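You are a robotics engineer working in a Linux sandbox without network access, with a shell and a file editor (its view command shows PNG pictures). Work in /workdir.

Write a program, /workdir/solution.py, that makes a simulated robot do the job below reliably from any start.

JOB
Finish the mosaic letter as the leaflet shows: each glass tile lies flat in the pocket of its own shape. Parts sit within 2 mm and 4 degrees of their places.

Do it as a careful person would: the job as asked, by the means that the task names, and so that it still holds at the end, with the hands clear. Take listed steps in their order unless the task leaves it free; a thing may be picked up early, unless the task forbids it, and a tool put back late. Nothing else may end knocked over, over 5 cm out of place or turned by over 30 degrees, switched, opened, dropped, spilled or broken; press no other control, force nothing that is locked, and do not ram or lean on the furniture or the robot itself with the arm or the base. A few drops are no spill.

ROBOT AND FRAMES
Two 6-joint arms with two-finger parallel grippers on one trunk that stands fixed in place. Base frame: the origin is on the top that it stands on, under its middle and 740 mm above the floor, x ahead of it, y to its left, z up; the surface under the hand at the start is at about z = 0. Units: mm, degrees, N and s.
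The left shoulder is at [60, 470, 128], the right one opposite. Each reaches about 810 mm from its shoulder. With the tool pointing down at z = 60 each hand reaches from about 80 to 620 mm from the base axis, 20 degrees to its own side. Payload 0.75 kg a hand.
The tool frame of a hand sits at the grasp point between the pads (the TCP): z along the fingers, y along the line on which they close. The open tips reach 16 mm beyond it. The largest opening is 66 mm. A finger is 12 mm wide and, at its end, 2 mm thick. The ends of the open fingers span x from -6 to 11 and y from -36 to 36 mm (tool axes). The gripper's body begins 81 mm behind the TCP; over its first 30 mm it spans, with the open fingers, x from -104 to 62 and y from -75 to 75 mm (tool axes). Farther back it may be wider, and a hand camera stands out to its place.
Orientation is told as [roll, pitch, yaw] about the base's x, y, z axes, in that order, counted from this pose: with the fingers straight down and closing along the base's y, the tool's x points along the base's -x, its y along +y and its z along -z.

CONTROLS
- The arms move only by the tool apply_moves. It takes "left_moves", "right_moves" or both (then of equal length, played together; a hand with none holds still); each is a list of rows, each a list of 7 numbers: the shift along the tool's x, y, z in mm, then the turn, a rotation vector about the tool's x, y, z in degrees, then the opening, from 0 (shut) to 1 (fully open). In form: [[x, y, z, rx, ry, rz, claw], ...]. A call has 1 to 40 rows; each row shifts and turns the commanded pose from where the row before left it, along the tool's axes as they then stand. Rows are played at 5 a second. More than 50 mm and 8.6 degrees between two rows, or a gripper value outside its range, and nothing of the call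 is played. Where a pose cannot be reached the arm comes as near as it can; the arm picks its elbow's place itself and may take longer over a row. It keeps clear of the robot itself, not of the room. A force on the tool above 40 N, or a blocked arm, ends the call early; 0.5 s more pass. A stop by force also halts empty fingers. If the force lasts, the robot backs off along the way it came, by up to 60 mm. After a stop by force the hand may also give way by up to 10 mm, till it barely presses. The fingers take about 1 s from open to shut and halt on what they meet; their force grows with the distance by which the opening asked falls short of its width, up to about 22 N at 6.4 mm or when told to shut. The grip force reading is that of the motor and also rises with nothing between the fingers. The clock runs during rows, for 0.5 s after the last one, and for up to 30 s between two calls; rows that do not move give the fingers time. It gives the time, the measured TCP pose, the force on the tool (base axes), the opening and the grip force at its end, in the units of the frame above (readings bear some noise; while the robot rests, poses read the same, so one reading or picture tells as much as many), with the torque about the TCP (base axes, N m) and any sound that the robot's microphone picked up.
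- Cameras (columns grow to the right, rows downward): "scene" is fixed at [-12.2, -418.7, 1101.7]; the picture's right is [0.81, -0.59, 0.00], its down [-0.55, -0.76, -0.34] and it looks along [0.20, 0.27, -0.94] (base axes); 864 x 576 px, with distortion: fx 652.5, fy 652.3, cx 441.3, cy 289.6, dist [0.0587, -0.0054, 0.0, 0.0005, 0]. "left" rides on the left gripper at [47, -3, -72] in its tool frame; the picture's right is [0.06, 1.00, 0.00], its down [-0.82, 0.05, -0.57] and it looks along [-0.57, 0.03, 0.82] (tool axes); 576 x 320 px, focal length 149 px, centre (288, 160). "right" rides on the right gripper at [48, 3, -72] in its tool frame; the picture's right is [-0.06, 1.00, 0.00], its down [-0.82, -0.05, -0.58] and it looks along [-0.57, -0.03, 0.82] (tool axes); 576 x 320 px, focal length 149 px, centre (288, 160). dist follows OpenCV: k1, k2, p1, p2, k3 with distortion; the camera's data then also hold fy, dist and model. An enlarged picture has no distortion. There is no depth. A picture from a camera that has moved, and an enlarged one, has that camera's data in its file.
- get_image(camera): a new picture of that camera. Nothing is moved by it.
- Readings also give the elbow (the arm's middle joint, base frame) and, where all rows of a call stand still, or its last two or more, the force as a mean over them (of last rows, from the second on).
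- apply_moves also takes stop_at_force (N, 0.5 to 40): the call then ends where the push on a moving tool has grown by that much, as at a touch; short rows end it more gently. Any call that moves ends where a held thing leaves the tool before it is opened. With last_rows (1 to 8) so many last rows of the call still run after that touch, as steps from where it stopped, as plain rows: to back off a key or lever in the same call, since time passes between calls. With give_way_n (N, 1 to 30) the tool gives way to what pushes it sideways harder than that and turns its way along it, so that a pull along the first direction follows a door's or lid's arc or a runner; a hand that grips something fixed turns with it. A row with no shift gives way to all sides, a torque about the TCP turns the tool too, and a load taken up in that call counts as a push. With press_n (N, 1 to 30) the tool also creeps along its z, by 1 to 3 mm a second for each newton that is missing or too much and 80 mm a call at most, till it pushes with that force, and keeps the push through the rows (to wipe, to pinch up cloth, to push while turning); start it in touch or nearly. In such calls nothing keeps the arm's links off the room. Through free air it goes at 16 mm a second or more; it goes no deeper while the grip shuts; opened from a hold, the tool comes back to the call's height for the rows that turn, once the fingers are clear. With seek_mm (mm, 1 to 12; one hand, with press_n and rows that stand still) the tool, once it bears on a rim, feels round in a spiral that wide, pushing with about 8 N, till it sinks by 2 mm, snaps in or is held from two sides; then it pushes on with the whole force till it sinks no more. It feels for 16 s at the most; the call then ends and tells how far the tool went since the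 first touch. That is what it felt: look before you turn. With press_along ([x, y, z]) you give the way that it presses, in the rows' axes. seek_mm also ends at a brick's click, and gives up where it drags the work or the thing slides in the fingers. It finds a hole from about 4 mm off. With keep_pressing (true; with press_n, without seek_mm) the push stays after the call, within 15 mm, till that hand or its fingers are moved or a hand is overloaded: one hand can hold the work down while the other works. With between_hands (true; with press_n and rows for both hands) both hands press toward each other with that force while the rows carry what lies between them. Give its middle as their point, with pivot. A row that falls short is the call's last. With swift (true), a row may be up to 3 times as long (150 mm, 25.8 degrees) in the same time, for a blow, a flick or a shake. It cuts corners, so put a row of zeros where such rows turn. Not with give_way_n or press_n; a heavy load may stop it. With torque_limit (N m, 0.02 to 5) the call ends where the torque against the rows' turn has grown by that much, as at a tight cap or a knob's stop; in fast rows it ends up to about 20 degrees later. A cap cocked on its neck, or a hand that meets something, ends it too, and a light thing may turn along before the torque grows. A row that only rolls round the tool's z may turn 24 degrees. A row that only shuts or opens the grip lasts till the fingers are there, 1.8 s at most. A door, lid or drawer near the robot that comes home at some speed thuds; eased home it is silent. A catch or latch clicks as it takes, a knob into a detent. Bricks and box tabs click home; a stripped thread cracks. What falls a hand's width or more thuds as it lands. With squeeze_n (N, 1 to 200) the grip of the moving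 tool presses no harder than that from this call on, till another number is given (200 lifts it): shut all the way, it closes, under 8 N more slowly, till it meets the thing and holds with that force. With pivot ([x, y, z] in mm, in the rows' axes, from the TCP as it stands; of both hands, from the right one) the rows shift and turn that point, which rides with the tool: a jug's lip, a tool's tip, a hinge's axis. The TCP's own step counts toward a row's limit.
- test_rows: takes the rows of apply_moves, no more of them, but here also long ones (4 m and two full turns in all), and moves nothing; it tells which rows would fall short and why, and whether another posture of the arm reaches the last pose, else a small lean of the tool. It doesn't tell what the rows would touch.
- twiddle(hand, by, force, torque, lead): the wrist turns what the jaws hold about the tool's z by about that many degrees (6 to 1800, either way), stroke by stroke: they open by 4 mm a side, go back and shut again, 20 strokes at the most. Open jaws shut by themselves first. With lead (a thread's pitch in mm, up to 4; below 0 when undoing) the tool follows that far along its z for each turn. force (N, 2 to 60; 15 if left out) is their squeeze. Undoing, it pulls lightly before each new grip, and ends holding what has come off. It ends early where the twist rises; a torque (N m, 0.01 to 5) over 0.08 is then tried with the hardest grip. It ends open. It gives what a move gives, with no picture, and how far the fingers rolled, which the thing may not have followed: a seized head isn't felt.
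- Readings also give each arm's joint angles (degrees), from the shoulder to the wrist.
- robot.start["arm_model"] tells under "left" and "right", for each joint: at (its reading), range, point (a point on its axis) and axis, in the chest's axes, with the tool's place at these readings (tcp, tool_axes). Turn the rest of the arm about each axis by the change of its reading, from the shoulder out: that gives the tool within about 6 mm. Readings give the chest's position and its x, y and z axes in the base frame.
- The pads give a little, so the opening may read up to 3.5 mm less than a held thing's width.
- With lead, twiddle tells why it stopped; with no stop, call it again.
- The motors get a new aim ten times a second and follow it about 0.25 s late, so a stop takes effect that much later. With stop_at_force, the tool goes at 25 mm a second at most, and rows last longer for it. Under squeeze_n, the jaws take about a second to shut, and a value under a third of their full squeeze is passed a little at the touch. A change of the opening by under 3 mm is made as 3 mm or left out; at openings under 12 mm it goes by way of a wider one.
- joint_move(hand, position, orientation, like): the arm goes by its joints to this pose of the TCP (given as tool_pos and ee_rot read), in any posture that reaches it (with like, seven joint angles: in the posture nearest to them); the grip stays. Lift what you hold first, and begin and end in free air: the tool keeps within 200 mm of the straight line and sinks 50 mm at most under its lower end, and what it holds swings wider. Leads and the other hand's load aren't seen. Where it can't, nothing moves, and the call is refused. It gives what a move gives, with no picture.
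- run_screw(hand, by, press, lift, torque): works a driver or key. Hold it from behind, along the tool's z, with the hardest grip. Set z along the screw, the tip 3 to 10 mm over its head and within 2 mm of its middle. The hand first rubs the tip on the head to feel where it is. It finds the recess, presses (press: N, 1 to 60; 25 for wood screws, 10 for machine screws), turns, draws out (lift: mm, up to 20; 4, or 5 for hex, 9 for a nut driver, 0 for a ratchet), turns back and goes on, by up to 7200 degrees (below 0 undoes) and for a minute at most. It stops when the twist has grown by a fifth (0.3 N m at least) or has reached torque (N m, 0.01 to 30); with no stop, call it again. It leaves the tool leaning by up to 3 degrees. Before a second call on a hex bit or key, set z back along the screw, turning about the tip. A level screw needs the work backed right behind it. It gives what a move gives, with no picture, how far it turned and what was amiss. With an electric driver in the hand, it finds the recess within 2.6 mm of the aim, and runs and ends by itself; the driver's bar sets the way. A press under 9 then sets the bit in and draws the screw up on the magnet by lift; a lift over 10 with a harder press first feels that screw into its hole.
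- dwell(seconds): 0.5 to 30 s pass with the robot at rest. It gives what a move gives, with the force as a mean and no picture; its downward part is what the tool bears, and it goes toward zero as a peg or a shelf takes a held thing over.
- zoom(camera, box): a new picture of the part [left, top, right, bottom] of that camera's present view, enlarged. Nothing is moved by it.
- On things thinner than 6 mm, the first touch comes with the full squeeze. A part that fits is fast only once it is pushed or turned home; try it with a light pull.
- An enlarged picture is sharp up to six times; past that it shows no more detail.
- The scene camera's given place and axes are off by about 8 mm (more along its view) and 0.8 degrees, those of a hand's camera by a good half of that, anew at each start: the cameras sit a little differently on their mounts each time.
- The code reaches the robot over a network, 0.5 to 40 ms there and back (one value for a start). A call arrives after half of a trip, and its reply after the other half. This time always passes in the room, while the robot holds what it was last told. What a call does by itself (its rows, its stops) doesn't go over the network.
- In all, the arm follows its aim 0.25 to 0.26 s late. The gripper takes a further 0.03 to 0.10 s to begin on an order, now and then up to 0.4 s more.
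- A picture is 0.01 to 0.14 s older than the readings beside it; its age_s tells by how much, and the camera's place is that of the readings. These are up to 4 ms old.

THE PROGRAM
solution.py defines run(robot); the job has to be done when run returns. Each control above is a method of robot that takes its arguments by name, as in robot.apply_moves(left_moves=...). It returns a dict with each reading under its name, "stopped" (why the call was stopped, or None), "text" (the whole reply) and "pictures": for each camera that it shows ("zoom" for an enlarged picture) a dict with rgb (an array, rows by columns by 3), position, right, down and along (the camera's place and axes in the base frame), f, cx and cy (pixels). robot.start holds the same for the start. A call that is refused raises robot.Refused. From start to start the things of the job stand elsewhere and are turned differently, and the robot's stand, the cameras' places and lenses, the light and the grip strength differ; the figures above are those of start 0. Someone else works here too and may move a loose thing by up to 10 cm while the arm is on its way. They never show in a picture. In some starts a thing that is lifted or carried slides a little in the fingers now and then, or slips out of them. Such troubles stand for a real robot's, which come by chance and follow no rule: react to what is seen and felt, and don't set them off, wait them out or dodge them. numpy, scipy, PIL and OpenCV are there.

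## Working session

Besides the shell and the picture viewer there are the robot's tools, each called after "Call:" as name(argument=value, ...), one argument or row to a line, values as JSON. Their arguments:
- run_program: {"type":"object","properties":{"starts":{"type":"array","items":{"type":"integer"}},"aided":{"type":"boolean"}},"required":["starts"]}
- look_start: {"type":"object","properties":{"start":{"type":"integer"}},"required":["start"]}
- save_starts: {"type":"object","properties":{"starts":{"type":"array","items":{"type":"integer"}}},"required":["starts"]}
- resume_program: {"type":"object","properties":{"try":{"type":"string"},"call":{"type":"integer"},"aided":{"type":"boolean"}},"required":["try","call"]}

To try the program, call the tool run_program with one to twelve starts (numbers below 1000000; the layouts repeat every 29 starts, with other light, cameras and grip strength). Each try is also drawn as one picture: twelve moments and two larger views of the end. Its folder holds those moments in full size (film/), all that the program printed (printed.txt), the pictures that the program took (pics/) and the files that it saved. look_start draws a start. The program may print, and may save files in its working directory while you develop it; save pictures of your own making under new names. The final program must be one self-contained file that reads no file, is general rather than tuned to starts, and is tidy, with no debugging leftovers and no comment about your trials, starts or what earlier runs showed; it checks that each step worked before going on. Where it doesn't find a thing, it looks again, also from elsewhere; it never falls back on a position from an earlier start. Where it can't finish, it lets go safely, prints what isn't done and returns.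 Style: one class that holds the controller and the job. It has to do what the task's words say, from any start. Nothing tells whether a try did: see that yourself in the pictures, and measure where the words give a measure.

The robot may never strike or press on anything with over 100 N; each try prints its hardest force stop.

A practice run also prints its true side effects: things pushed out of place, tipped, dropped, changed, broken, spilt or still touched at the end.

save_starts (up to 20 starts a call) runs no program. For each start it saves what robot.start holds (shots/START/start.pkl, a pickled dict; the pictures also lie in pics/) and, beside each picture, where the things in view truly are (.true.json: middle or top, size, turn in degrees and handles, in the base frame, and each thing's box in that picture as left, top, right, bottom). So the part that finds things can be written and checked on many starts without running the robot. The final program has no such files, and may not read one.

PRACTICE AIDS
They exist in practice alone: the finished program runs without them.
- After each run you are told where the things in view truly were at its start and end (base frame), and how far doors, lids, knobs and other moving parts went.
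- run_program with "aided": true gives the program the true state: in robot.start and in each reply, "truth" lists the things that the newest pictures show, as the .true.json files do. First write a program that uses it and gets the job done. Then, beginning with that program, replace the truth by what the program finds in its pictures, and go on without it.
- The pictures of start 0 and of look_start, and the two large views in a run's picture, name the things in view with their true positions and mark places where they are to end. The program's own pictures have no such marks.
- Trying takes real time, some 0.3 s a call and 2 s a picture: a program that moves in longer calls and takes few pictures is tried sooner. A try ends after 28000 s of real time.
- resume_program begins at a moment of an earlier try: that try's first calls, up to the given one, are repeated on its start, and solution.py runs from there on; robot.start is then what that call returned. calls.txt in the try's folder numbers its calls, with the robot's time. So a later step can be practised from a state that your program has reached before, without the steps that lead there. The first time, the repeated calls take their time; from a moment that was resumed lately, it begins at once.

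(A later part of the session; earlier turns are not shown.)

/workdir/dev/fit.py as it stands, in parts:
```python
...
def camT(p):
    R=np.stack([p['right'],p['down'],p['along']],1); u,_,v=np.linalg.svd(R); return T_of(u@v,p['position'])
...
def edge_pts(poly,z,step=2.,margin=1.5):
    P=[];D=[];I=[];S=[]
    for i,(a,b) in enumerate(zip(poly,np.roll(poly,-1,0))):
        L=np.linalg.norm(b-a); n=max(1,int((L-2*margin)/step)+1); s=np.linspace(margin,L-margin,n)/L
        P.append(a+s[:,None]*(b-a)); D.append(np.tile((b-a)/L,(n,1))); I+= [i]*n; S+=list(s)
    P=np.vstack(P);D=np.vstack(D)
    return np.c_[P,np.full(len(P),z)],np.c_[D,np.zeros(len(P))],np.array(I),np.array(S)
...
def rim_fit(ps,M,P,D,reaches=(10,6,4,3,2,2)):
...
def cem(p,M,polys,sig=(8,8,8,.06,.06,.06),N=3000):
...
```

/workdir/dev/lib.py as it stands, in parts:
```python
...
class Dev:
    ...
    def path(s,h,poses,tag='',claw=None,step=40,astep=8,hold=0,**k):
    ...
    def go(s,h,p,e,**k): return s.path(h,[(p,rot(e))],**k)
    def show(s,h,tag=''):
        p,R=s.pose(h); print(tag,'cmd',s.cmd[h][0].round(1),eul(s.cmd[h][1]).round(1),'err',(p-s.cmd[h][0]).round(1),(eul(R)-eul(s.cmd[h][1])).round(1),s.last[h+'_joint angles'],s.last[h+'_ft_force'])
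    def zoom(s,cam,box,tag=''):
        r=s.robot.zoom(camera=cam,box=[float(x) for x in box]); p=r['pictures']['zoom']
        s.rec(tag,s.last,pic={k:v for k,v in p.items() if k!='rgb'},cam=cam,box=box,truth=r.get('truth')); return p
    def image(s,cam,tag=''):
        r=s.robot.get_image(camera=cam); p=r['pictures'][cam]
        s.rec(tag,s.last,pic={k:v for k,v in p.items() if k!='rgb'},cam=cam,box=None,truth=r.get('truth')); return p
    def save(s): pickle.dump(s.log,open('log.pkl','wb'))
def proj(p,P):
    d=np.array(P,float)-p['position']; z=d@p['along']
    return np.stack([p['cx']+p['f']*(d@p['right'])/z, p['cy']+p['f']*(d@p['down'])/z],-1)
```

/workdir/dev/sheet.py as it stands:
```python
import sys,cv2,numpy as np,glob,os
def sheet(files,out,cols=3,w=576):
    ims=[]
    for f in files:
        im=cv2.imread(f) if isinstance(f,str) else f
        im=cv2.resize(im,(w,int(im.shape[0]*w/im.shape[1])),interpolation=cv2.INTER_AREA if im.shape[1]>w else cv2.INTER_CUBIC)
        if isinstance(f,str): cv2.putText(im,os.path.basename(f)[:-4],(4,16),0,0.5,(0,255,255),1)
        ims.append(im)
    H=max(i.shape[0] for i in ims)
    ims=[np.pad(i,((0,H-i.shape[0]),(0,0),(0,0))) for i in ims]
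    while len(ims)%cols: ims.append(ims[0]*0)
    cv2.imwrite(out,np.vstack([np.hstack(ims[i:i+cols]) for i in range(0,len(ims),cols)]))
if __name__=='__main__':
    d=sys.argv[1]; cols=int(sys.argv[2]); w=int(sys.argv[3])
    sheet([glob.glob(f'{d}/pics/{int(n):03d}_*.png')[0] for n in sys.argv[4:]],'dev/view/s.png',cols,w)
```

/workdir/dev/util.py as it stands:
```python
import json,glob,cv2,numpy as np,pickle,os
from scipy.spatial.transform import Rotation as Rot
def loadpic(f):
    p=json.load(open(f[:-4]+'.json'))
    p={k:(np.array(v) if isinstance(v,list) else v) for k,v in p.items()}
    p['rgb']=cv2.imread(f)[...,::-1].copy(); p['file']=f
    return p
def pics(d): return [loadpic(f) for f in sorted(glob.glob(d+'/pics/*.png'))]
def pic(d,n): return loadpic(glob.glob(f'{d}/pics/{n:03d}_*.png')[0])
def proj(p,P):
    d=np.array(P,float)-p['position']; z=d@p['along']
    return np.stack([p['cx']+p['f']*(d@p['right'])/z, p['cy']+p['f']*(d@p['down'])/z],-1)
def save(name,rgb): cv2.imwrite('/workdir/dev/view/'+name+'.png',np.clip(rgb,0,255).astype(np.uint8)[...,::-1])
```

```bash
cd /workdir/dev; cat > b3.py <<'EOF'
from fit import *
polys,ol=pickle.load(open('blank1.pkl','rb'))
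def inset(q,c):
    d=np.roll(q,-1,0)-q; d/=np.linalg.norm(d,axis=1,keepdims=True); n=np.c_[d[:,1],-d[:,0]]; h=(n*q).sum(1)-c
    return np.array([np.linalg.solve(np.array([n[i-1],n[i]]),[h[i-1],h[i]]) for i in range(len(q))])
sz=np.array([[41.0, 46.0], [41.0, 43.0], [41.0, 32.0], [48.0, 51.0], [52.0, 39.0], [40.0, 44.0], [38.0, 42.0], [55.0, 54.0], [56.0, 60.0], [41.0, 41.0], [41.0, 41.0], [41.0, 34.0]])
if __name__=='__main__':
  for c in(.5,.6,.65,.7,.75,.8):
    e=np.array([np.ptp(inset(q,c),axis=0)[::-1] for q in polys])-sz; print(c,e.mean().round(2),e.min().round(2),e.max().round(2))
  for k,q in enumerate(polys):
    q=inset(q,.7); d=np.roll(q,-1,0)-q; L=np.linalg.norm(d,axis=1); d/=L[:,None]; n=np.c_[d[:,1],-d[:,0]]
    x,y=q.T; cr=x*np.roll(y,-1)-np.roll(x,-1)*y; c=((q+np.roll(q,-1,0))*cr[:,None]).sum(0)/3/cr.sum()
    for i in range(len(q)):
        for j in range(i):
            a=np.degrees(np.arccos(np.clip(-n[i]@n[j],-1,1)))
            if a<25:
                m=n[i]-n[j]; m/=np.linalg.norm(m); t=np.array([-m[1],m[0]])
                si=sorted(((q[[i,(i+1)%len(q)]]-c)@t).round(1).tolist()); sj=sorted(((q[[j,(j+1)%len(q)]]-c)@t).round(1).tolist())
                print(k,c.round(0),(i,j),'ang %.1f dir %.0f w %.1f'%(a,np.degrees(np.arctan2(m[1],m[0])),(q[i]-c)@n[i]+(q[j]-c)@n[j]),si,sj)
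EOF
python3 b3.py
```

```text
0.5 0.45 -0.04 1.16
0.6 0.2 -0.25 0.91
0.65 0.08 -0.37 0.78
0.7 -0.04 -0.49 0.65
0.75 -0.16 -0.61 0.52
0.8 -0.28 -0.74 0.4
0 [82. 85.] (2, 0) ang 20.6 dir -170 w 37.2 [-23.3, 19.4] [-15.2, 24.8]
0 [82. 85.] (3, 1) ang 0.0 dir -90 w 40.6 [-11.1, 19.2] [-26.3, 19.2]
1 [42. 82.] (3, 0) ang 10.9 dir -165 w 31.0 [-26.8, 14.4] [-4.4, 23.9]
1 [42. 82.] (4, 2) ang 0.0 dir -90 w 40.7 [-12.2, 23.8] [-19.3, -4.2]
2 [ 7. 85.] (3, 1) ang 2.8 dir -168 w 26.4 [-21.1, 19.7] [-16.5, 10.4]
2 [ 7. 85.] (4, 2) ang 1.2 dir -89 w 40.3 [-8.3, 6.2] [-16.6, 11.2]
3 [-29.  78.] (3, 1) ang 3.9 dir -69 w 38.8 [-9.3, 5.3] [-26.2, 22.4]
4 [-59.  56.] (3, 0) ang 2.9 dir 138 w 42.0 [-16.0, 10.5] [-0.8, 16.1]
4 [-59.  56.] (4, 2) ang 5.2 dir -137 w 28.3 [-19.4, 23.6] [-21.0, 5.5]
5 [-77.  26.] (3, 1) ang 23.2 dir -93 w 34.6 [-22.4, 17.4] [-12.4, 1.3]
5 [-77.  26.] (4, 2) ang 7.5 dir -18 w 38.5 [-13.0, 5.1] [-15.9, 14.0]
6 [-82.  -7.] (3, 0) ang 3.7 dir -175 w 39.6 [-21.8, 16.1] [1.5, 13.0]
6 [-82.  -7.] (4, 2) ang 23.5 dir -92 w 29.9 [-15.3, 24.6] [-18.9, 6.4]
7 [-67. -45.] (3, 1) ang 0.1 dir -147 w 37.3 [-29.1, 28.9] [-13.1, 13.4]
8 [-31. -76.] (4, 2) ang 7.7 dir -114 w 37.0 [-26.6, 37.0] [-19.5, -2.6]
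9 [ 16. -85.] (3, 0) ang 1.8 dir -168 w 33.9 [-12.5, 16.1] [-18.0, 23.5]
9 [ 16. -85.] (4, 1) ang 1.7 dir -91 w 41.0 [-13.3, 20.8] [-9.6, 11.8]
10 [ 53. -81.] (3, 0) ang 0.3 dir -90 w 40.5 [-2.7, 9.1] [-20.5, 21.1]
11 [ 87. -85.] (2, 0) ang 16.0 dir 172 w 27.8 [-20.4, 21.6] [-23.5, 16.6]
11 [ 87. -85.] (3, 1) ang 0.3 dir -90 w 40.5 [-19.7, 14.1] [-7.8, 14.3]
```

```bash
cd /workdir/dev; cat > kin.py <<'EOF'
import numpy as np
from scipy.spatial.transform import Rotation as Rot
R0=np.diag([-1.,1,-1])
def rot(e): return Rot.from_euler('xyz',e,degrees=True).as_matrix()@R0
def eul(R): return Rot.from_matrix(R@R0).as_euler('xyz',degrees=True)
def T_of(R,p):
    T=np.eye(4); T[:3,:3]=R; T[:3,3]=p; return T
class Kin:
    def __init__(s,start,h):
        m=start['arm_model'][h]; s.idx=[i for i,a in enumerate(m['axis']) if any(a)]
        s.at=np.radians(m['at'])[s.idx]; s.range=np.radians(m['range'])[s.idx]
        c=np.array([0,0,128.])
        s.pt=np.array(m['point'])[s.idx]+c; s.ax=np.array(m['axis'])[s.idx]; s.ax/=np.linalg.norm(s.ax,axis=1,keepdims=True)
        u,_,v=np.linalg.svd(np.array(m['tool_axes']).T); s.T0=T_of(u@v,m['tcp']+c); s.h=h
    def fk(s,q,jac=False):
        T=np.eye(4);A=[];P=[]
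        for R,a,p in zip(Rot.from_rotvec(s.ax*(q-s.at)[:,None]).as_matrix(),s.ax,s.pt):
            A.append(T[:3,:3]@a);P.append(T[:3,:3]@p+T[:3,3]); T=T@T_of(R,p-R@p)
        T=T@s.T0
        if jac: return T,np.vstack([np.cross(A,T[:3,3]-P).T,np.array(A).T])
        return T
    def ik(s,T,q):
        q=q.copy()
        for i in range(30):
            F,J=s.fk(q,True); e=np.r_[T[:3,3]-F[:3,3],Rot.from_matrix(T[:3,:3]@F[:3,:3].T).as_rotvec()]
            d=np.linalg.solve(J,e); q+=d*min(1,.4/max(np.abs(d).max(),1e-9))
            if np.abs(d).max()<1e-7: break
        return q
    def joints(s,r):
        q=np.radians(r[s.h+'_joint angles'])[s.idx]; F,J=s.fk(q,True)
        e=np.r_[r[s.h+'_tool_pos']-F[:3,3],Rot.from_matrix(rot(r[s.h+'_ee_rot'])@F[:3,:3].T).as_rotvec()]
        W=np.r_[[10.]*3,[573.]*3]
        return q+np.linalg.lstsq(np.vstack([J*W[:,None],np.eye(6)*573]),np.r_[e*W,np.zeros(6)],rcond=None)[0]
EOF
cat > k1.py <<'EOF'
from kin import *
import pickle
import matplotlib; matplotlib.use('Agg'); import matplotlib.pyplot as plt
st=pickle.load(open('../shots/3/start.pkl','rb')); K=Kin(st,'left')
L=[l for l in pickle.load(open('../runs/006_start3/log.pkl','rb')) if l.get('hand')=='left']
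E=[];Q=[];C=[]
for l in L:
    q0=np.radians(l['left_joint angles'])[K.idx]; q=K.joints(l); E.append(np.r_[K.fk(q0)[:3,3]-l['left_tool_pos'],np.degrees(q-q0)]); Q.append(q); C.append(K.ik(T_of(l['cmd']['left'][1],l['cmd']['left'][0]),q))
print(np.mean(E,0).round(2),np.std(E,0).round(2),np.array(E)[:7,:3].round(1))
Q=np.degrees(Q)[6:];C=np.degrees(C)[6:]
f,ax=plt.subplots(2,3,figsize=(14,8))
for j,a in enumerate(ax.flat): a.plot(C[:,j],Q[:,j],'.-'); a.plot(C[:,j],C[:,j],'k'); a.grid()
plt.tight_layout();plt.savefig('view/s.png',dpi=80)
EOF
python3 k1.py
```

```text
Traceback (most recent call last):
  File "/workdir/dev/k1.py", line 3, in <module>
    import matplotlib; matplotlib.use('Agg'); import matplotlib.pyplot as plt
    ^^^^^^^^^^^^^^^^^
ModuleNotFoundError: No module named 'matplotlib'
```

```bash
cd /workdir/dev; cat > plot.py <<'EOF'
import numpy as np,cv2
COL=[(200,0,0),(0,140,0),(0,0,220),(0,140,200),(160,0,160),(90,90,90)]
def panel(series,w=440,h=330,title='',lines=True):
    im=np.full((h,w,3),255,np.uint8); A=np.vstack([np.c_[x,y] for x,y in series]); lo,hi=A.min(0),A.max(0); sp=np.maximum(hi-lo,1e-6); lo=lo-.05*sp; sp*=1.1
    f=lambda x,y:np.c_[(np.array(x)-lo[0])/sp[0]*(w-45)+45,(1-(np.array(y)-lo[1])/sp[1])*(h-20)].astype(np.int32)
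    for ax in(0,1):
        st=10**np.floor(np.log10(sp[ax]/3)); st*=[k for k in(1,2,5,10) if sp[ax]/(st*k)<9][0]
        for v in np.arange(np.ceil(lo[ax]/st)*st,lo[ax]+sp[ax],st):
            u,vv=f([v],[v])[0]
            if ax==0: cv2.line(im,(u,0),(u,h-20),(220,)*3); cv2.putText(im,'%g'%round(v,4),(u-12,h-6),0,.35,(0,0,0))
            else: cv2.line(im,(45,vv),(w,vv),(220,)*3); cv2.putText(im,'%g'%round(v,4),(0,vv+4),0,.35,(0,0,0))
    for k,(x,y) in enumerate(series):
        p=f(x,y)
        if lines: cv2.polylines(im,[p],False,COL[k%6],1,cv2.LINE_AA)
        for q in p: cv2.circle(im,tuple(int(a) for a in q),2,COL[k%6],-1)
    cv2.putText(im,title,(50,14),0,.45,(0,0,0)); return im
def grid(ps,cols=3,name='s'):
    while len(ps)%cols: ps.append(ps[0]*0+255)
    cv2.imwrite(f'/workdir/dev/view/{name}.png',np.vstack([np.hstack(ps[i:i+cols]) for i in range(0,len(ps),cols)]))
EOF
sed -i 's/^import matplotlib.*/from plot import */; /^f,ax=/,$d' k1.py; echo "grid([panel([(C[:,j],Q[:,j]),(C[:,j],C[:,j])],title='j%d'%j) for j in range(6)])" >> k1.py; python3 k1.py
```

```text
[-0.02 -0.04 -0.03 -0.   -0.01  0.   -0.   -0.    0.  ] [0.21 0.26 0.31 0.03 0.03 0.03 0.02 0.03 0.02] [[ 0.  -0.2  0.3]
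 [ 0.1 -0.1 -0.1]
 [-0.2 -0.5  0.1]
 [ 0.5 -0.  -0.2]
 [-0.4  0.1 -0.3]
 [-0.2 -0.3 -0.1]
 [-0.3 -0.5  0.1]]
```

View /workdir/dev/view/s.png

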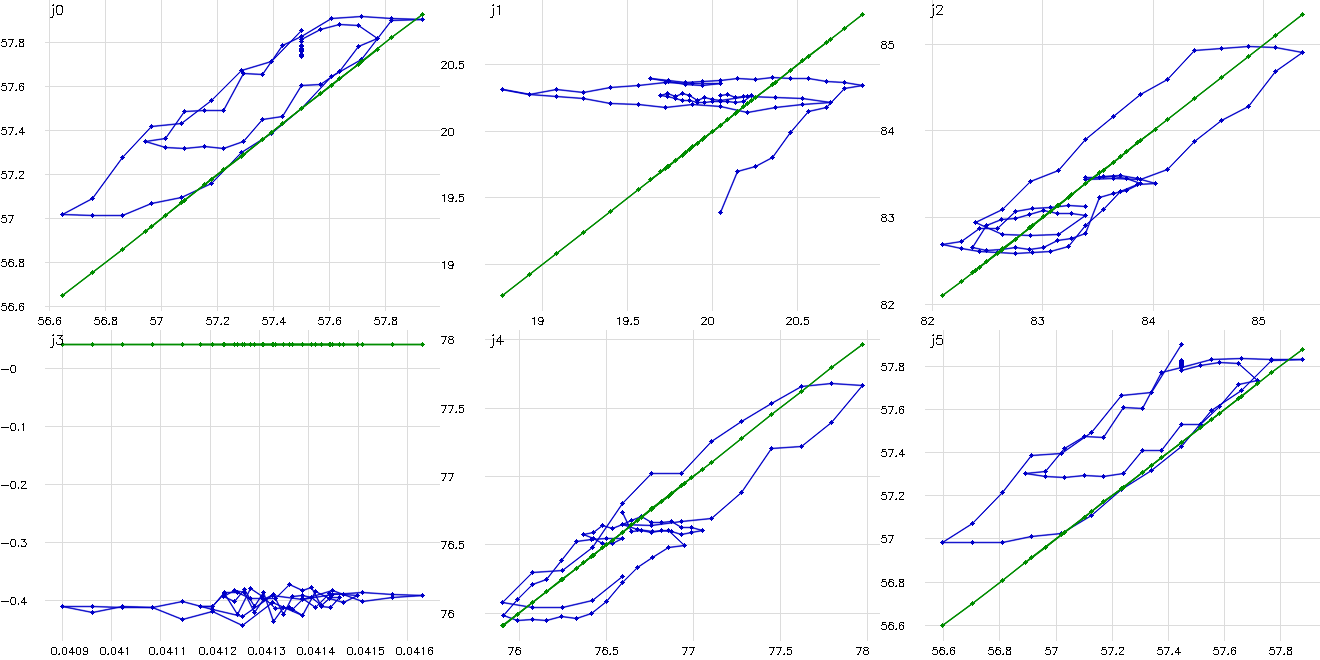

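```bash
cd /workdir; cat > dev/e2.py <<'EOF'
def run(robot):
    D=Dev(robot); h='left'; K=Kin(robot.start,h)
    T=robot.start['truth']; B=[t for t in T if t['name'].startswith('mosaic')][0]['centre']
    D.go('right',[330,-470,260],[0,0,0])
    P=[B[0]-10,B[1]+40,110]
    r=robot.joint_move(hand=h,position=P,orientation=[0,0,0]); D.last=r; D.cmd[h]=(np.array(P,float),rot([0,0,0])); D.show(h); print(r['text'][:200])
    q0=K.ik(T_of(rot([0,0,0]),P),K.joints(r))
    sg=np.array([1,1,-1,1,1,1])
    seq=list(np.arange(0,2.01,.2))+list(np.arange(2,-2.01,-.2))+list(np.arange(-2,1.01,.2))+list(1+np.arange(1,25)*.025)
    for i,a in enumerate(seq):
        F=K.fk(q0+np.radians(a)*sg); D.path(h,[(F[:3,3],F[:3,:3])],tag='sweep')
        D.zoom(h,[96,0,480,213.3],'sweep')
    for i in range(6):
        D.last=robot.dwell(seconds=2); D.zoom(h,[96,0,480,213.3],'dwell')
    D.save()
EOF
cat dev/lib.py dev/kin.py dev/e2.py > solution.py
```

```text
(no output)
```

Call:
run_program(
  starts=[7],
  aided=true,
)

```text
start 7: the program ran to its end; ended at 71 s after 158 calls; force stops 0; side effects: none; picture: runs/007_start7/film.png
truly, at the start (base frame, mm): glass tile middle [265.0, -139.0, 7.0], turned 62.0 degrees; glass tile middle [172.0, 380.0, 7.0], turned 48.0 degrees; glass tile middle [379.0, -93.0, 7.0], turned -49.0 degrees; glass tile middle [449.0, 369.0, 7.0], turned 52.0 degrees; glass tile middle [173.0, -200.0, 7.0], turned -24.0 degrees; glass tile middle [152.0, 167.0, 7.0], turned 0.0 degrees; glass tile middle [345.0, -233.0, 7.0], turned 127.0 degrees; glass tile middle [476.0, -364.0, 7.0], turned -90.0 degrees; glass tile middle [268.0, 299.0, 7.0], turned -4.0 degrees; glass tile middle [365.0, 300.0, 7.0], turned -108.0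 degrees; glass tile middle [319.0, 388.0, 7.0], turned -167.0 degrees; glass tile middle [270.0, -367.0, 7.0], turned 136.0 degrees; leaflet middle [577.0, -22.0, 133.0], turned -91.0 degrees; mosaic letter blank middle [302.0, 90.0, 16.0], turned -90.0 degrees
truly, at the end (base frame, mm): glass tile middle [265.0, -139.0, 7.0], turned 62.0 degrees; glass tile middle [172.0, 380.0, 7.0], turned 48.0 degrees; glass tile middle [379.0, -93.0, 7.0], turned -49.0 degrees; glass tile middle [449.0, 369.0, 7.0], turned 52.0 degrees; glass tile middle [173.0, -200.0, 7.0], turned -24.0 degrees; glass tile middle [152.0, 167.0, 7.0], turned 0.0 degrees; glass tile middle [345.0, -233.0, 7.0], turned 127.0 degrees; glass tile middle [476.0, -364.0, 7.0], turned -90.0 degrees; glass tile middle [268.0, 299.0, 7.0], turned -4.0 degrees; glass tile middle [365.0, 300.0, 7.0], turned -108.0 degrees; glass tile middle [319.0, 388.0, 7.0], turned -167.0 degrees; glass tile middle [270.0, -367.0, 7.0], turned 136.0 degrees; mosaic letter blank middle [302.0, 90.0, 16.0], turned -90.0 degrees; leaflet middle [577.0, -22.0, 133.0], turned -91.0 degrees; masking tape middle [600.0, -480.0, 13.0], turned -40.0 degrees
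 cmd [292. 130. 110.] [0. 0. 0.] err [0.5 0.7 0. ] [0.1 0.1 0.1] [55.6, 13.4, 0.0, 95.3, 0.0, 71.4, 55.6] [1.7, -1.2, 4.4]
time: 3.9
left_tool_pos: [292.5, 130.7, 110.0]
left_ee_rot: [0.1, 0.1, 0.1]
left_ft_force: [1.7, -1.2, 4.4]
left_ft_torque: [0.17, 0.13, -0.05]
left_opening: 66.1
left_gripper_force: 0.2
left_joint an
```

```bash
cd /workdir/dev; cat > k2.py <<'EOF'
from fit import *
from kin import *
from plot import *
d='../runs/007_start7'
st=pickle.load(open('../shots/7/start.pkl','rb')); K=Kin(st,'left')
L=[l for l in pickle.load(open(d+'/log.pkl','rb')) if 'pic' in l]; ps=pics(d)[3:]
polys,ol=pickle.load(open('blank1.pkl','rb')); P,D=map(np.vstack,zip(*[edge_pts(q,0)[:2] for q in polys]))
B=T_of(np.eye(3),[302,90,31]); corr=None;Q=[];C=[];QT=[];QR=[]
for l,p in zip(L,ps):
    p['img']=p['rgb'].astype(np.float32); C0=camT(p); q=K.joints(l)
    if corr is None:
        X=np.linalg.inv(K.fk(q))@C0; M,sc=cem(p,np.linalg.inv(C0)@B,polys)
    else: M=corr@np.linalg.inv(C0)@B
    M,*r=rim_fit([p],M,P,D,(6,4,3,2,2)); corr=M@np.linalg.inv(B)@C0
    if r[0]<400: print(r)
    Q.append(K.ik(C0@np.linalg.inv(X),q)); QT.append(K.ik(B@np.linalg.inv(M)@np.linalg.inv(X),q)); C.append(K.ik(T_of(l['cmd']['left'][1],l['cmd']['left'][0]),q))
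Q,C,QT=map(np.degrees,(Q,C,QT)); n=np.arange(len(Q))
grid([panel([(C[:,j],Q[:,j]),(C[:,j],C[:,j])],title='j%d cmd-read'%j,h=280) for j in range(6)]+[panel([(Q[:,j],QT[:,j]-Q[:,j])],title='j%d true-read'%j,h=220)[:220].repeat(1,0) if 0 else panel([(Q[:,j],QT[:,j]-Q[:,j])],title='j%d true-read'%j,h=280) for j in range(6)]+[panel([(n[45:],(Q[45:,j]-Q[45,j])) for j in js],h=280) for js in((0,1),(2,3),(4,5))])
EOF
python3 k2.py
```

```text
(no output)
```

View /workdir/dev/view/s.png

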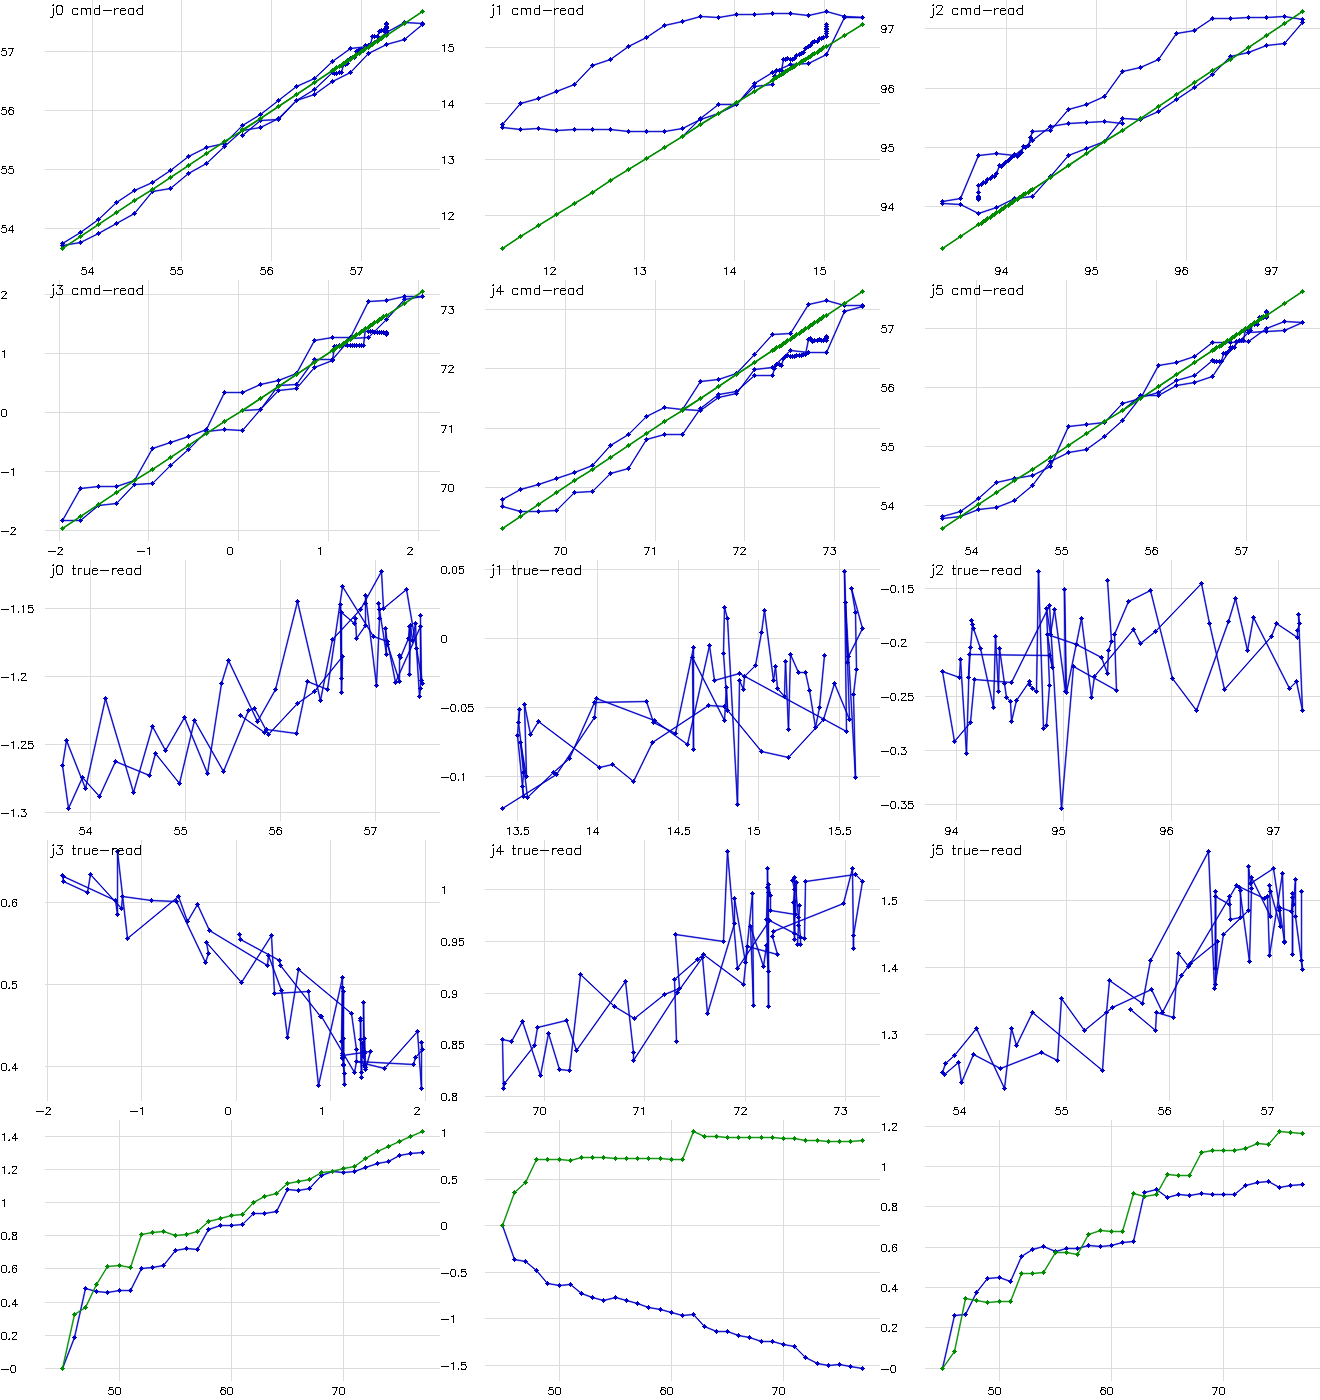

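```bash
cd /workdir; cat > dev/e3.py <<'EOF'
def run(robot):
    D=Dev(robot)
    T=[t for t in robot.start['truth'] if t['name']=='glass tile']
    D.go('right',[330,-470,260],[0,0,0]); D.go('left',[330,470,260],[0,0,0])
    D.image('scene')
    for h in('left','right'):
        sg=1 if h=='left' else -1
        D.go(h,[330,sg*400,150],[0,0,0])
        for c in (.6,.2,1):
            D.go(h,[330,sg*400,150],[0,0,0],claw=c,hold=5); D.zoom(h,[216,115,360,195],'finger')
        for t in T:
            x,y,_=t['centre']
            if y*sg<0 or np.hypot(x,y)<200 or np.hypot(x-60,y-sg*470)>540 or np.hypot(x-60,y-sg*470)<200: continue
            D.go(h,[x,y,150],[0,0,0]); D.image(h,'high')
            D.go(h,[x,y,55],[0,0,0]); D.zoom(h,[192,70,384,176.67],'low'); D.log[-1]['tile']=t
            D.go(h,[x,y,150],[0,0,0])
        D.go(h,[330,sg*470,260],[0,0,0])
    D.save()
EOF
cat dev/lib.py dev/kin.py dev/e3.py > solution.py
```

```text
(no output)
```

Call:
run_program(
  starts=[12,3],
  aided=true,
)

```text
start 12: the program ran to its end; ended at 59 s after 64 calls; force stops 0; side effects: none; picture: runs/008_start12/film.png
truly, at the start (base frame, mm): glass tile middle [249.0, -183.0, 7.0], turned -145.0 degrees; glass tile middle [160.0, 359.0, 7.0], turned -65.0 degrees; glass tile middle [99.0, -198.0, 7.0], turned -6.0 degrees; glass tile middle [291.0, 208.0, 7.0], turned 101.0 degrees; glass tile middle [300.0, -336.0, 7.0], turned 116.0 degrees; glass tile middle [130.0, 84.0, 7.0], turned 147.0 degrees; glass tile middle [186.0, -272.0, 7.0], turned -82.0 degrees; glass tile middle [459.0, -341.0, 7.0], turned -168.0 degrees; glass tile middle [371.0, 381.0, 7.0], turned 90.0 degrees; glass tile middle [288.0, 288.0, 7.0], turned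 98.0 degrees; glass tile middle [151.0, 183.0, 7.0], turned -167.0 degrees; glass tile middle [130.0, -84.0, 7.0], turned -37.0 degrees; mosaic letter blank middle [302.0, -10.0, 16.0], turned -90.0 degrees; leaflet middle [567.0, 29.0, 133.0], turned -90.0 degrees
truly, at the end (base frame, mm): glass tile middle [249.0, -183.0, 7.0], turned -145.0 degrees; glass tile middle [160.0, 359.0, 7.0], turned -65.0 degrees; glass tile middle [99.0, -198.0, 7.0], turned -6.0 degrees; glass tile middle [291.0, 208.0, 7.0], turned 101.0 degrees; glass tile middle [300.0, -336.0, 7.0], turned 116.0 degrees; glass tile middle [130.0, 84.0, 7.0], turned 147.0 degrees; glass tile middle [186.0, -272.0, 7.0], turned -82.0 degrees; glass tile middle [459.0, -341.0, 7.0], turned -168.0 degrees; glass tile middle [371.0, 381.0, 7.0], turned 90.0 degrees; glass tile middle [288.0, 288.0, 7.0], turned 98.0 degrees; glass tile middle [151.0, 183.0, 7.0], turned -167.0 degrees; glass tile middle [130.0, -84.0, 7.0], turned -37.0 degrees; masking tape middle [600.0, -580.0, 13.0], turned -40.0 degrees

start 3: the program ran to its end; ended at 58 s after 64 calls; force stops 0; side effects: none; picture: runs/008_start3/film.png
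truly, at the start (base frame, mm): glass tile middle [197.0, -273.0, 7.0], turned 74.0 degrees; glass tile middle [484.0, 455.0, 7.0], turned -141.0 degrees; glass tile middle [212.0, -67.0, 7.0], turned -36.0 degrees; glass tile middle [240.0, 307.0, 7.0], turned -162.0 degrees; glass tile middle [314.0, -214.0, 7.0], turned -155.0 degrees; glass tile middle [361.0, 393.0, 7.0], turned -141.0 degrees; glass tile middle [357.0, -68.0, 7.0], turned -79.0 degrees; glass tile middle [370.0, -321.0, 7.0], turned 91.0 degrees; glass tile middle [316.0, 487.0, 7.0], turned 96.0 degrees; glass tile middle [121.0, 152.0, 7.0], turned -5.0 degrees; glass tile middle [218.0, 435.0, 7.0], turned -84.0 degrees; glass tile middle [129.0, 20.0, 7.0], turned 86.0 degrees; mosaic letter blank middle [302.0, 90.0, 16.0], turned -90.0 degrees; leaflet middle [562.0, 156.0, 133.0], turned -93.0 degrees
truly, at the end (base frame, mm): glass tile middle [197.0, -273.0, 7.0], turned 74.0 degrees; glass tile middle [484.0, 455.0, 7.0], turned -141.0 degrees; glass tile middle [212.0, -67.0, 7.0], turned -36.0 degrees; glass tile middle [240.0, 307.0, 7.0], turned -162.0 degrees; glass tile middle [314.0, -214.0, 7.0], turned -155.0 degrees; glass tile middle [361.0, 393.0, 7.0], turned -141.0 degrees; glass tile middle [357.0, -68.0, 7.0], turned -79.0 degrees; glass tile middle [370.0, -321.0, 7.0], turned 91.0 degrees; glass tile middle [316.0, 487.0, 7.0], turned 96.0 degrees; glass tile middle [121.0, 152.0, 7.0], turned -5.0 degrees; glass tile middle [218.0, 435.0, 7.0], turned -84.0 degrees; glass tile middle [129.0, 20.0, 7.0], turned 86.0 degrees; masking tape middle [600.0, -480.0, 13.0], turned -40.0 degrees; glue bottle middle [600.0, 660.0, 88.0], turned -80.0 degrees; leaflet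 middle [562.0, 156.0, 133.0], turned -93.0 degrees
```

```bash
cd /workdir/dev; python3 -c "
from util import *
from sheet import sheet
fs=[];ff=[]
for d in('../runs/008_start12','../runs/008_start3'):
    L=[l for l in pickle.load(open(d+'/log.pkl','rb')) if 'pic' in l]; F=sorted(glob.glob(d+'/pics/*.png'))[3:]
    fs+=[f for l,f in zip(L,F) if l['tag']=='low']; ff+=[f for l,f in zip(L,F) if l['tag']=='finger']
sheet(fs[:8]+fs[-4:],'view/s.png',3,480); sheet(ff[:3]+ff[-3:],'view/s2.png',3,480)
"
```

```text
(no output)
```

View /workdir/dev/view/s.png

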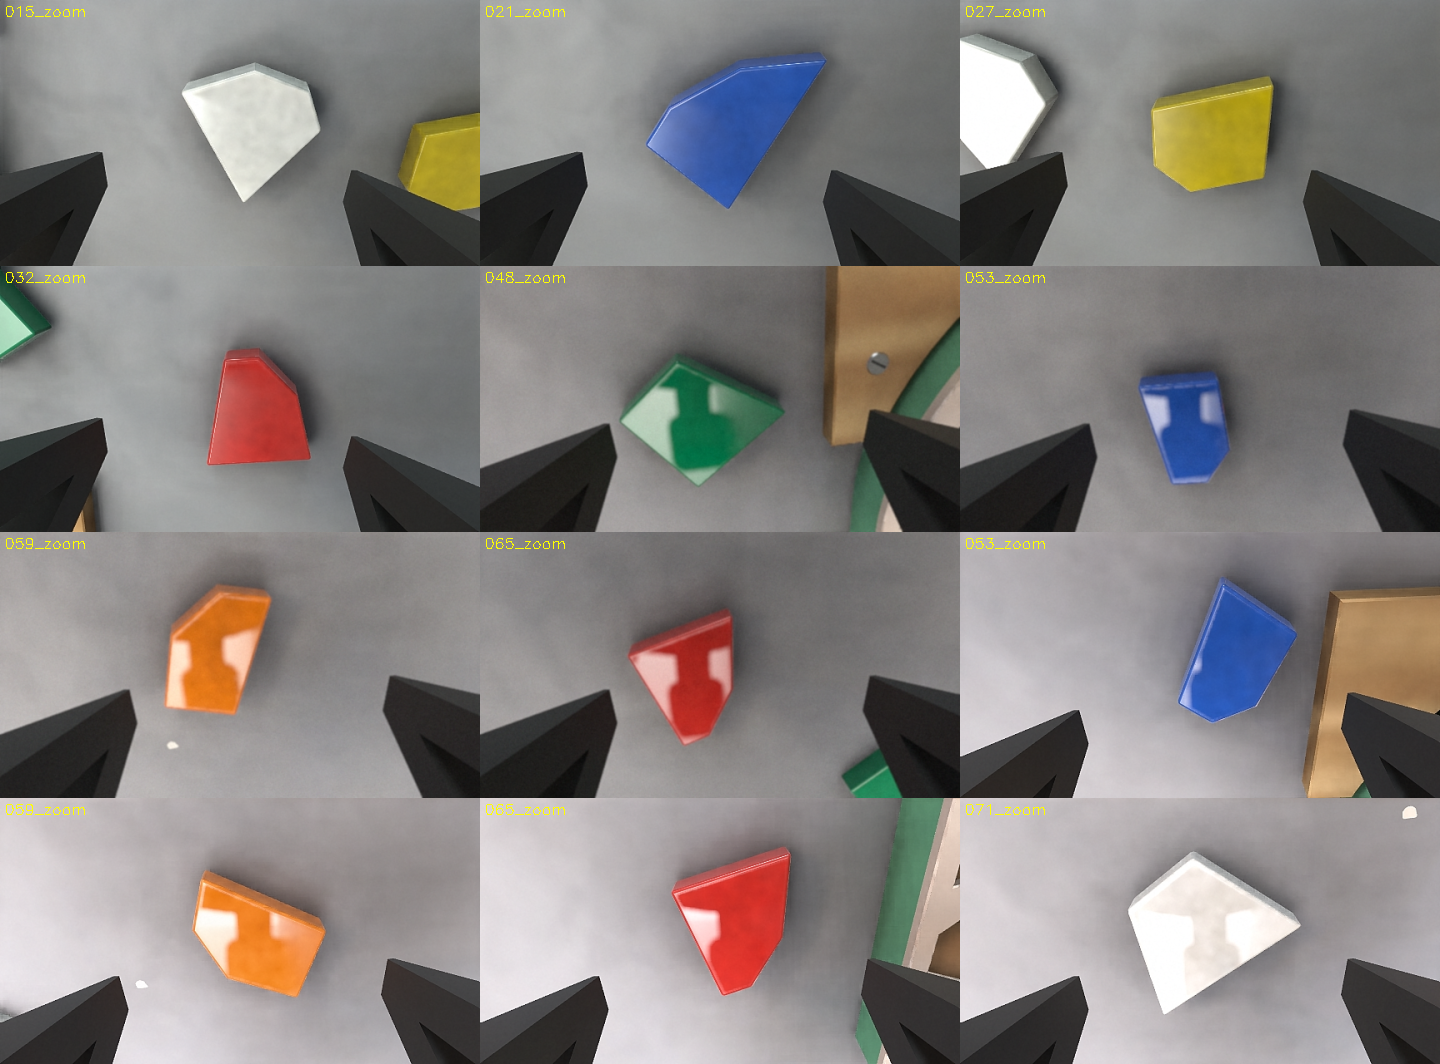

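View /workdir/dev/view/s2.png

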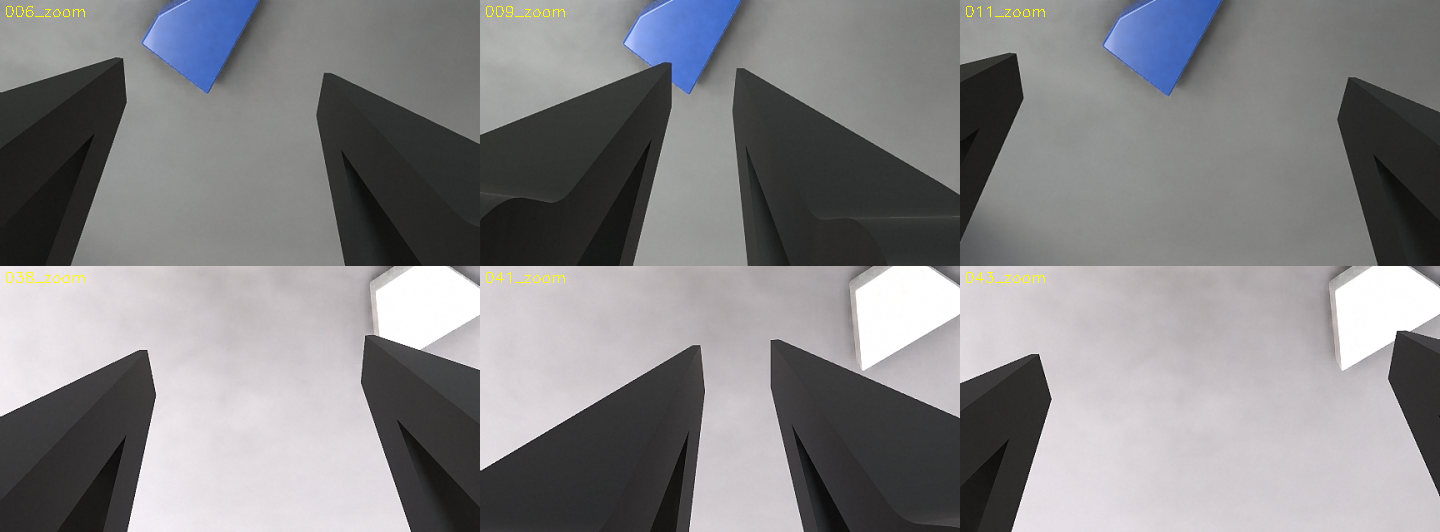

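```bash
cd /workdir; cat > dev/e4.py <<'EOF'
def run(robot):
    D=Dev(robot); sc=robot.start['pictures']['scene']
    def sz(P,w):
        u,v=proj(sc,P); u=np.clip(u,w,864-w); v=np.clip(v,w/1.5+1,575-w/1.5); D.zoom('scene',[u-w,v-w/1.5,u+w,v+w/1.5])
    D.go('right',[330,-470,260],[0,0,0]); D.go('left',[330,470,260],[0,0,0])
    sz([560,0,130],200); sz([0,0,130],200)
    D.go('right',[250,-250,260],[0,0,0]); D.go('right',[250,-200,250],[-50,0,0]); D.go('right',[280,-150,250],[0,-55,90]); D.show('right')
    for yaw in(0,-90):
        D.go('left',[280,230,200],[0,0,yaw]); D.zoom('right',[188,50,388,161]);  sz([280,230,300],130)
    D.go('left',[330,470,260],[0,0,0]); D.go('right',[250,-250,260],[0,0,0])
    for P in([100,-60,30],[60,-90,30],[0,-100,30],[100,0,30],[60,-30,30],[0,0,200],[0,0,80]):
      for yaw in(0,90,180,-90):
        p,R=D.cmd['right']; R1=rot([0,0,yaw*.999]); rv=Rot.from_matrix(R.T@R1).as_rotvec(degrees=True)
        rows=[[*(R.T@(np.array([P[0],P[1],260])-p)),*rv,1],[0,0,260-P[2],0,0,0,1]]
        print(P,yaw,robot.test_rows(right_moves=[[float(x) for x in r] for r in rows])['text'][:230])
    D.save()
EOF
cat dev/lib.py dev/kin.py dev/e4.py > solution.py
```

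```text
(no output)
```

Call:
run_program(
  starts=[6],
)

```text
start 6: the program ran to its end; ended at 24 s after 43 calls; force stops 0; side effects: none; picture: runs/009_start6/film.png
truly, at the start (base frame, mm): glass tile middle [479.0, -351.0, 7.0], turned 29.0 degrees; glass tile middle [319.0, 389.0, 7.0], turned 70.0 degrees; glass tile middle [422.0, -223.0, 7.0], turned 24.0 degrees; glass tile middle [348.0, 203.0, 7.0], turned 147.0 degrees; glass tile middle [315.0, -193.0, 7.0], turned 54.0 degrees; glass tile middle [149.0, 163.0, 7.0], turned -130.0 degrees; glass tile middle [231.0, -238.0, 7.0], turned -97.0 degrees; glass tile middle [158.0, -356.0, 7.0], turned -51.0 degrees; glass tile middle [255.0, 226.0, 7.0], turned 79.0 degrees; glass tile middle [162.0, 344.0, 7.0], turned -138.0 degrees; glass tile middle [241.0, 307.0, 7.0], turned 120.0 degrees; glass tile middle [396.0, -402.0, 7.0], turned -169.0 degrees; mosaic letter blank middle [302.0, -10.0, 16.0], turned -90.0 degrees; leaflet middle [577.0, -54.0, 133.0], turned -92.0 degrees
truly, at the end (base frame, mm): glass tile middle [479.0, -351.0, 7.0], turned 29.0 degrees; glass tile middle [319.0, 389.0, 7.0], turned 70.0 degrees; glass tile middle [422.0, -223.0, 7.0], turned 24.0 degrees; glass tile middle [348.0, 203.0, 7.0], turned 147.0 degrees; glass tile middle [315.0, -193.0, 7.0], turned 54.0 degrees; glass tile middle [149.0, 163.0, 7.0], turned -130.0 degrees; glass tile middle [231.0, -238.0, 7.0], turned -97.0 degrees; glass tile middle [158.0, -356.0, 7.0], turned -51.0 degrees; glass tile middle [255.0, 226.0, 7.0], turned 79.0 degrees; glass tile middle [162.0, 344.0, 7.0], turned -138.0 degrees; glass tile middle [241.0, 307.0, 7.0], turned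 120.0 degrees; glass tile middle [396.0, -402.0, 7.0], turned -169.0 degrees; glue bottle middle [600.0, 560.0, 88.0], turned -80.0 degrees; mosaic letter blank middle [302.0, -10.0, 16.0], turned -90.0 degrees; leaflet middle [577.0, -54.0, 133.0], turned -92.0 degrees
fall short: row 2 (row 2: the arm would meet the robot's body; short by 16.0 mm and 0.0 degrees; no clear posture reaches the last pose from here; it does with the tool turned by [-15.0, 0.0, 0.0] degrees about th
[100, 0, 30] -90 every row is in reach
[60, -30, 30] 0 every row is in reach
[60, -30, 30] 90 right hand would fall short: row 2 (row 2: the arm would meet the robot's body; short by 52.0 mm and 0.0 degrees; no clear posture reaches the last pose from here)
[60, -30, 30] 180 right hand would fall short: row 2 (row 2: the arm would meet the robot's body; short by 88.0 mm and 0.0 degrees; no clear posture reaches the last pose from here; it does with the tool turned by [15.0, 0.0, 0.0] degrees about the
[60, -30, 30] -90 right hand would fall short: row 1, 2 (row 1: joint 6 at its end (1 is at the shoulder); short by 12.0 mm and 4.0 degrees; no clear posture reaches the last pose from here)
[0, 0, 200] 0 right hand would fall short: row 2 (row 2: the arm would meet the robot's body; short by 12.0 mm and 0.0 degrees; no clear posture reaches the last pose from here; it does with the tool turned by [-11.0, 10.0, 2.0] degrees about t
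[0, 0, 200] 90 right hand would fall short: row 2 (row 2: the arm would meet the robot's body; short by 58.0 mm and 1.0 degrees; no clear posture reaches the last pose from here)
[0, 0, 200] 180 right hand would fall short: row 1, 2 (row 1: the arm would meet the robot's body; short by 26.0 mm and 14.0 degrees; no clear posture reaches the last pose from here; it does with the tool turned by [15.0, 0.0, 0.0] degrees about
[0, 0, 200] -90 right hand would fall short: row 1, 2 (row 1: joint 6 at its end (1 is at the shoulder); short by 37.0 mm and 9.0 degrees; no clear posture reaches the last pose from here)
[0, 0, 80] 0 right hand would fall short: row 2 (row 2: the arm would meet the robot's body; short by 132.0 mm and 0.0 degrees; no clear posture reaches the last pose from here)
[0, 0, 80] 90 right hand would fall short: row 2 (row 2: the arm would meet the robot's body; short by 178.0 mm and 1.0 degrees; no clear posture reaches the last pose from here)
[0, 0, 80] 180 right hand would fall short: row 1, 2 (row 1: the arm would meet the robot's body; short by 26.0 mm and 14.0 degrees; no clear posture reaches the last pose from here)
[0, 0, 80] -90 right hand would fall short: row 1, 2 (row 1: joint 6 at its end (1 is at the shoulder); short by 37.0 mm and 9.0 degrees; no clear posture reaches the last pose from here)
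```

```bash
cd /workdir; d=$(ls -d runs/* | tail -1); echo $d; cut -c1-170 $d/printed.txt | head -32; python3 -c "
import sys,glob; sys.path.insert(0,'dev')
from sheet import sheet
sheet(sorted(glob.glob('$d/pics/*.png'))[3:],'dev/view/s.png',2,700)"
```

```text
runs/009_start6
 cmd [ 280. -150.  250.] [ -0. -55.  90.] err [ -1.3 -11.5  14.4] [-3.5 -9.5  3.3] [30.6, -18.1, 0.0, 123.9, 69.6, 55.5, -93.9] [-0.3, 1.2, 4.8]
[100, -60, 30] 0 every row is in reach
[100, -60, 30] 90 every row is in reach
[100, -60, 30] 180 every row is in reach
[100, -60, 30] -90 every row is in reach
[60, -90, 30] 0 every row is in reach
[60, -90, 30] 90 every row is in reach
[60, -90, 30] 180 every row is in reach
[60, -90, 30] -90 right hand would fall short: row 1, 2 (row 1: joint 6 at its end (1 is at the shoulder); short by 10.0 mm and 3.0 degrees; no clear posture reaches the 
[0, -100, 30] 0 right hand would fall short: row 2 (row 2: the arm would meet the robot's body; short by 25.0 mm and 0.0 degrees; no clear posture reaches the last pose f
[0, -100, 30] 90 right hand would fall short: row 2 (row 2: the arm would meet the robot's body; short by 58.0 mm and 0.0 degrees; no clear posture reaches the last pose 
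[0, -100, 30] 180 right hand would fall short: row 2 (row 2: the arm would meet the robot's body; short by 27.0 mm and 0.0 degrees; no clear posture reaches the last pose
[0, -100, 30] -90 right hand would fall short: row 1, 2 (row 1: joint 6 at its end (1 is at the shoulder); short by 34.0 mm and 10.0 degrees; another posture of the arm r
[100, 0, 30] 0 every row is in reach
[100, 0, 30] 90 every row is in reach
[100, 0, 30] 180 right hand would fall short: row 2 (row 2: the arm would meet the robot's body; short by 16.0 mm and 0.0 degrees; no clear posture reaches the last pose 
[100, 0, 30] -90 every row is in reach
[60, -30, 30] 0 every row is in reach
[60, -30, 30] 90 right hand would fall short: row 2 (row 2: the arm would meet the robot's body; short by 52.0 mm and 0.0 degrees; no clear posture reaches the last pose 
[60, -30, 30] 180 right hand would fall short: row 2 (row 2: the arm would meet the robot's body; short by 88.0 mm and 0.0 degrees; no clear posture reaches the last pose
[60, -30, 30] -90 right hand would fall short: row 1, 2 (row 1: joint 6 at its end (1 is at the shoulder); short by 12.0 mm and 4.0 degrees; no clear posture reaches the 
[0, 0, 200] 0 right hand would fall short: row 2 (row 2: the arm would meet the robot's body; short by 12.0 mm and 0.0 degrees; no clear posture reaches the last pose fro
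[0, 0, 200] 90 right hand would fall short: row 2 (row 2: the arm would meet the robot's body; short by 58.0 mm and 1.0 degrees; no clear posture reaches the last pose fr
[0, 0, 200] 180 right hand would fall short: row 1, 2 (row 1: the arm would meet the robot's body; short by 26.0 mm and 14.0 degrees; no clear posture reaches the last po
[0, 0, 200] -90 right hand would fall short: row 1, 2 (row 1: joint 6 at its end (1 is at the shoulder); short by 37.0 mm and 9.0 degrees; no clear posture reaches the la
[0, 0, 80] 0 right hand would fall short: row 2 (row 2: the arm would meet the robot's body; short by 132.0 mm and 0.0 degrees; no clear posture reaches the last pose fro
[0, 0, 80] 90 right hand would fall short: row 2 (row 2: the arm would meet the robot's body; short by 178.0 mm and 1.0 degrees; no clear posture reaches the last pose fr
[0, 0, 80] 180 right hand would fall short: row 1, 2 (row 1: the arm would meet the robot's body; short by 26.0 mm and 14.0 degrees; no clear posture reaches the last pos
[0, 0, 80] -90 right hand would fall short: row 1, 2 (row 1: joint 6 at its end (1 is at the shoulder); short by 37.0 mm and 9.0 degrees; no clear posture reaches the las
```

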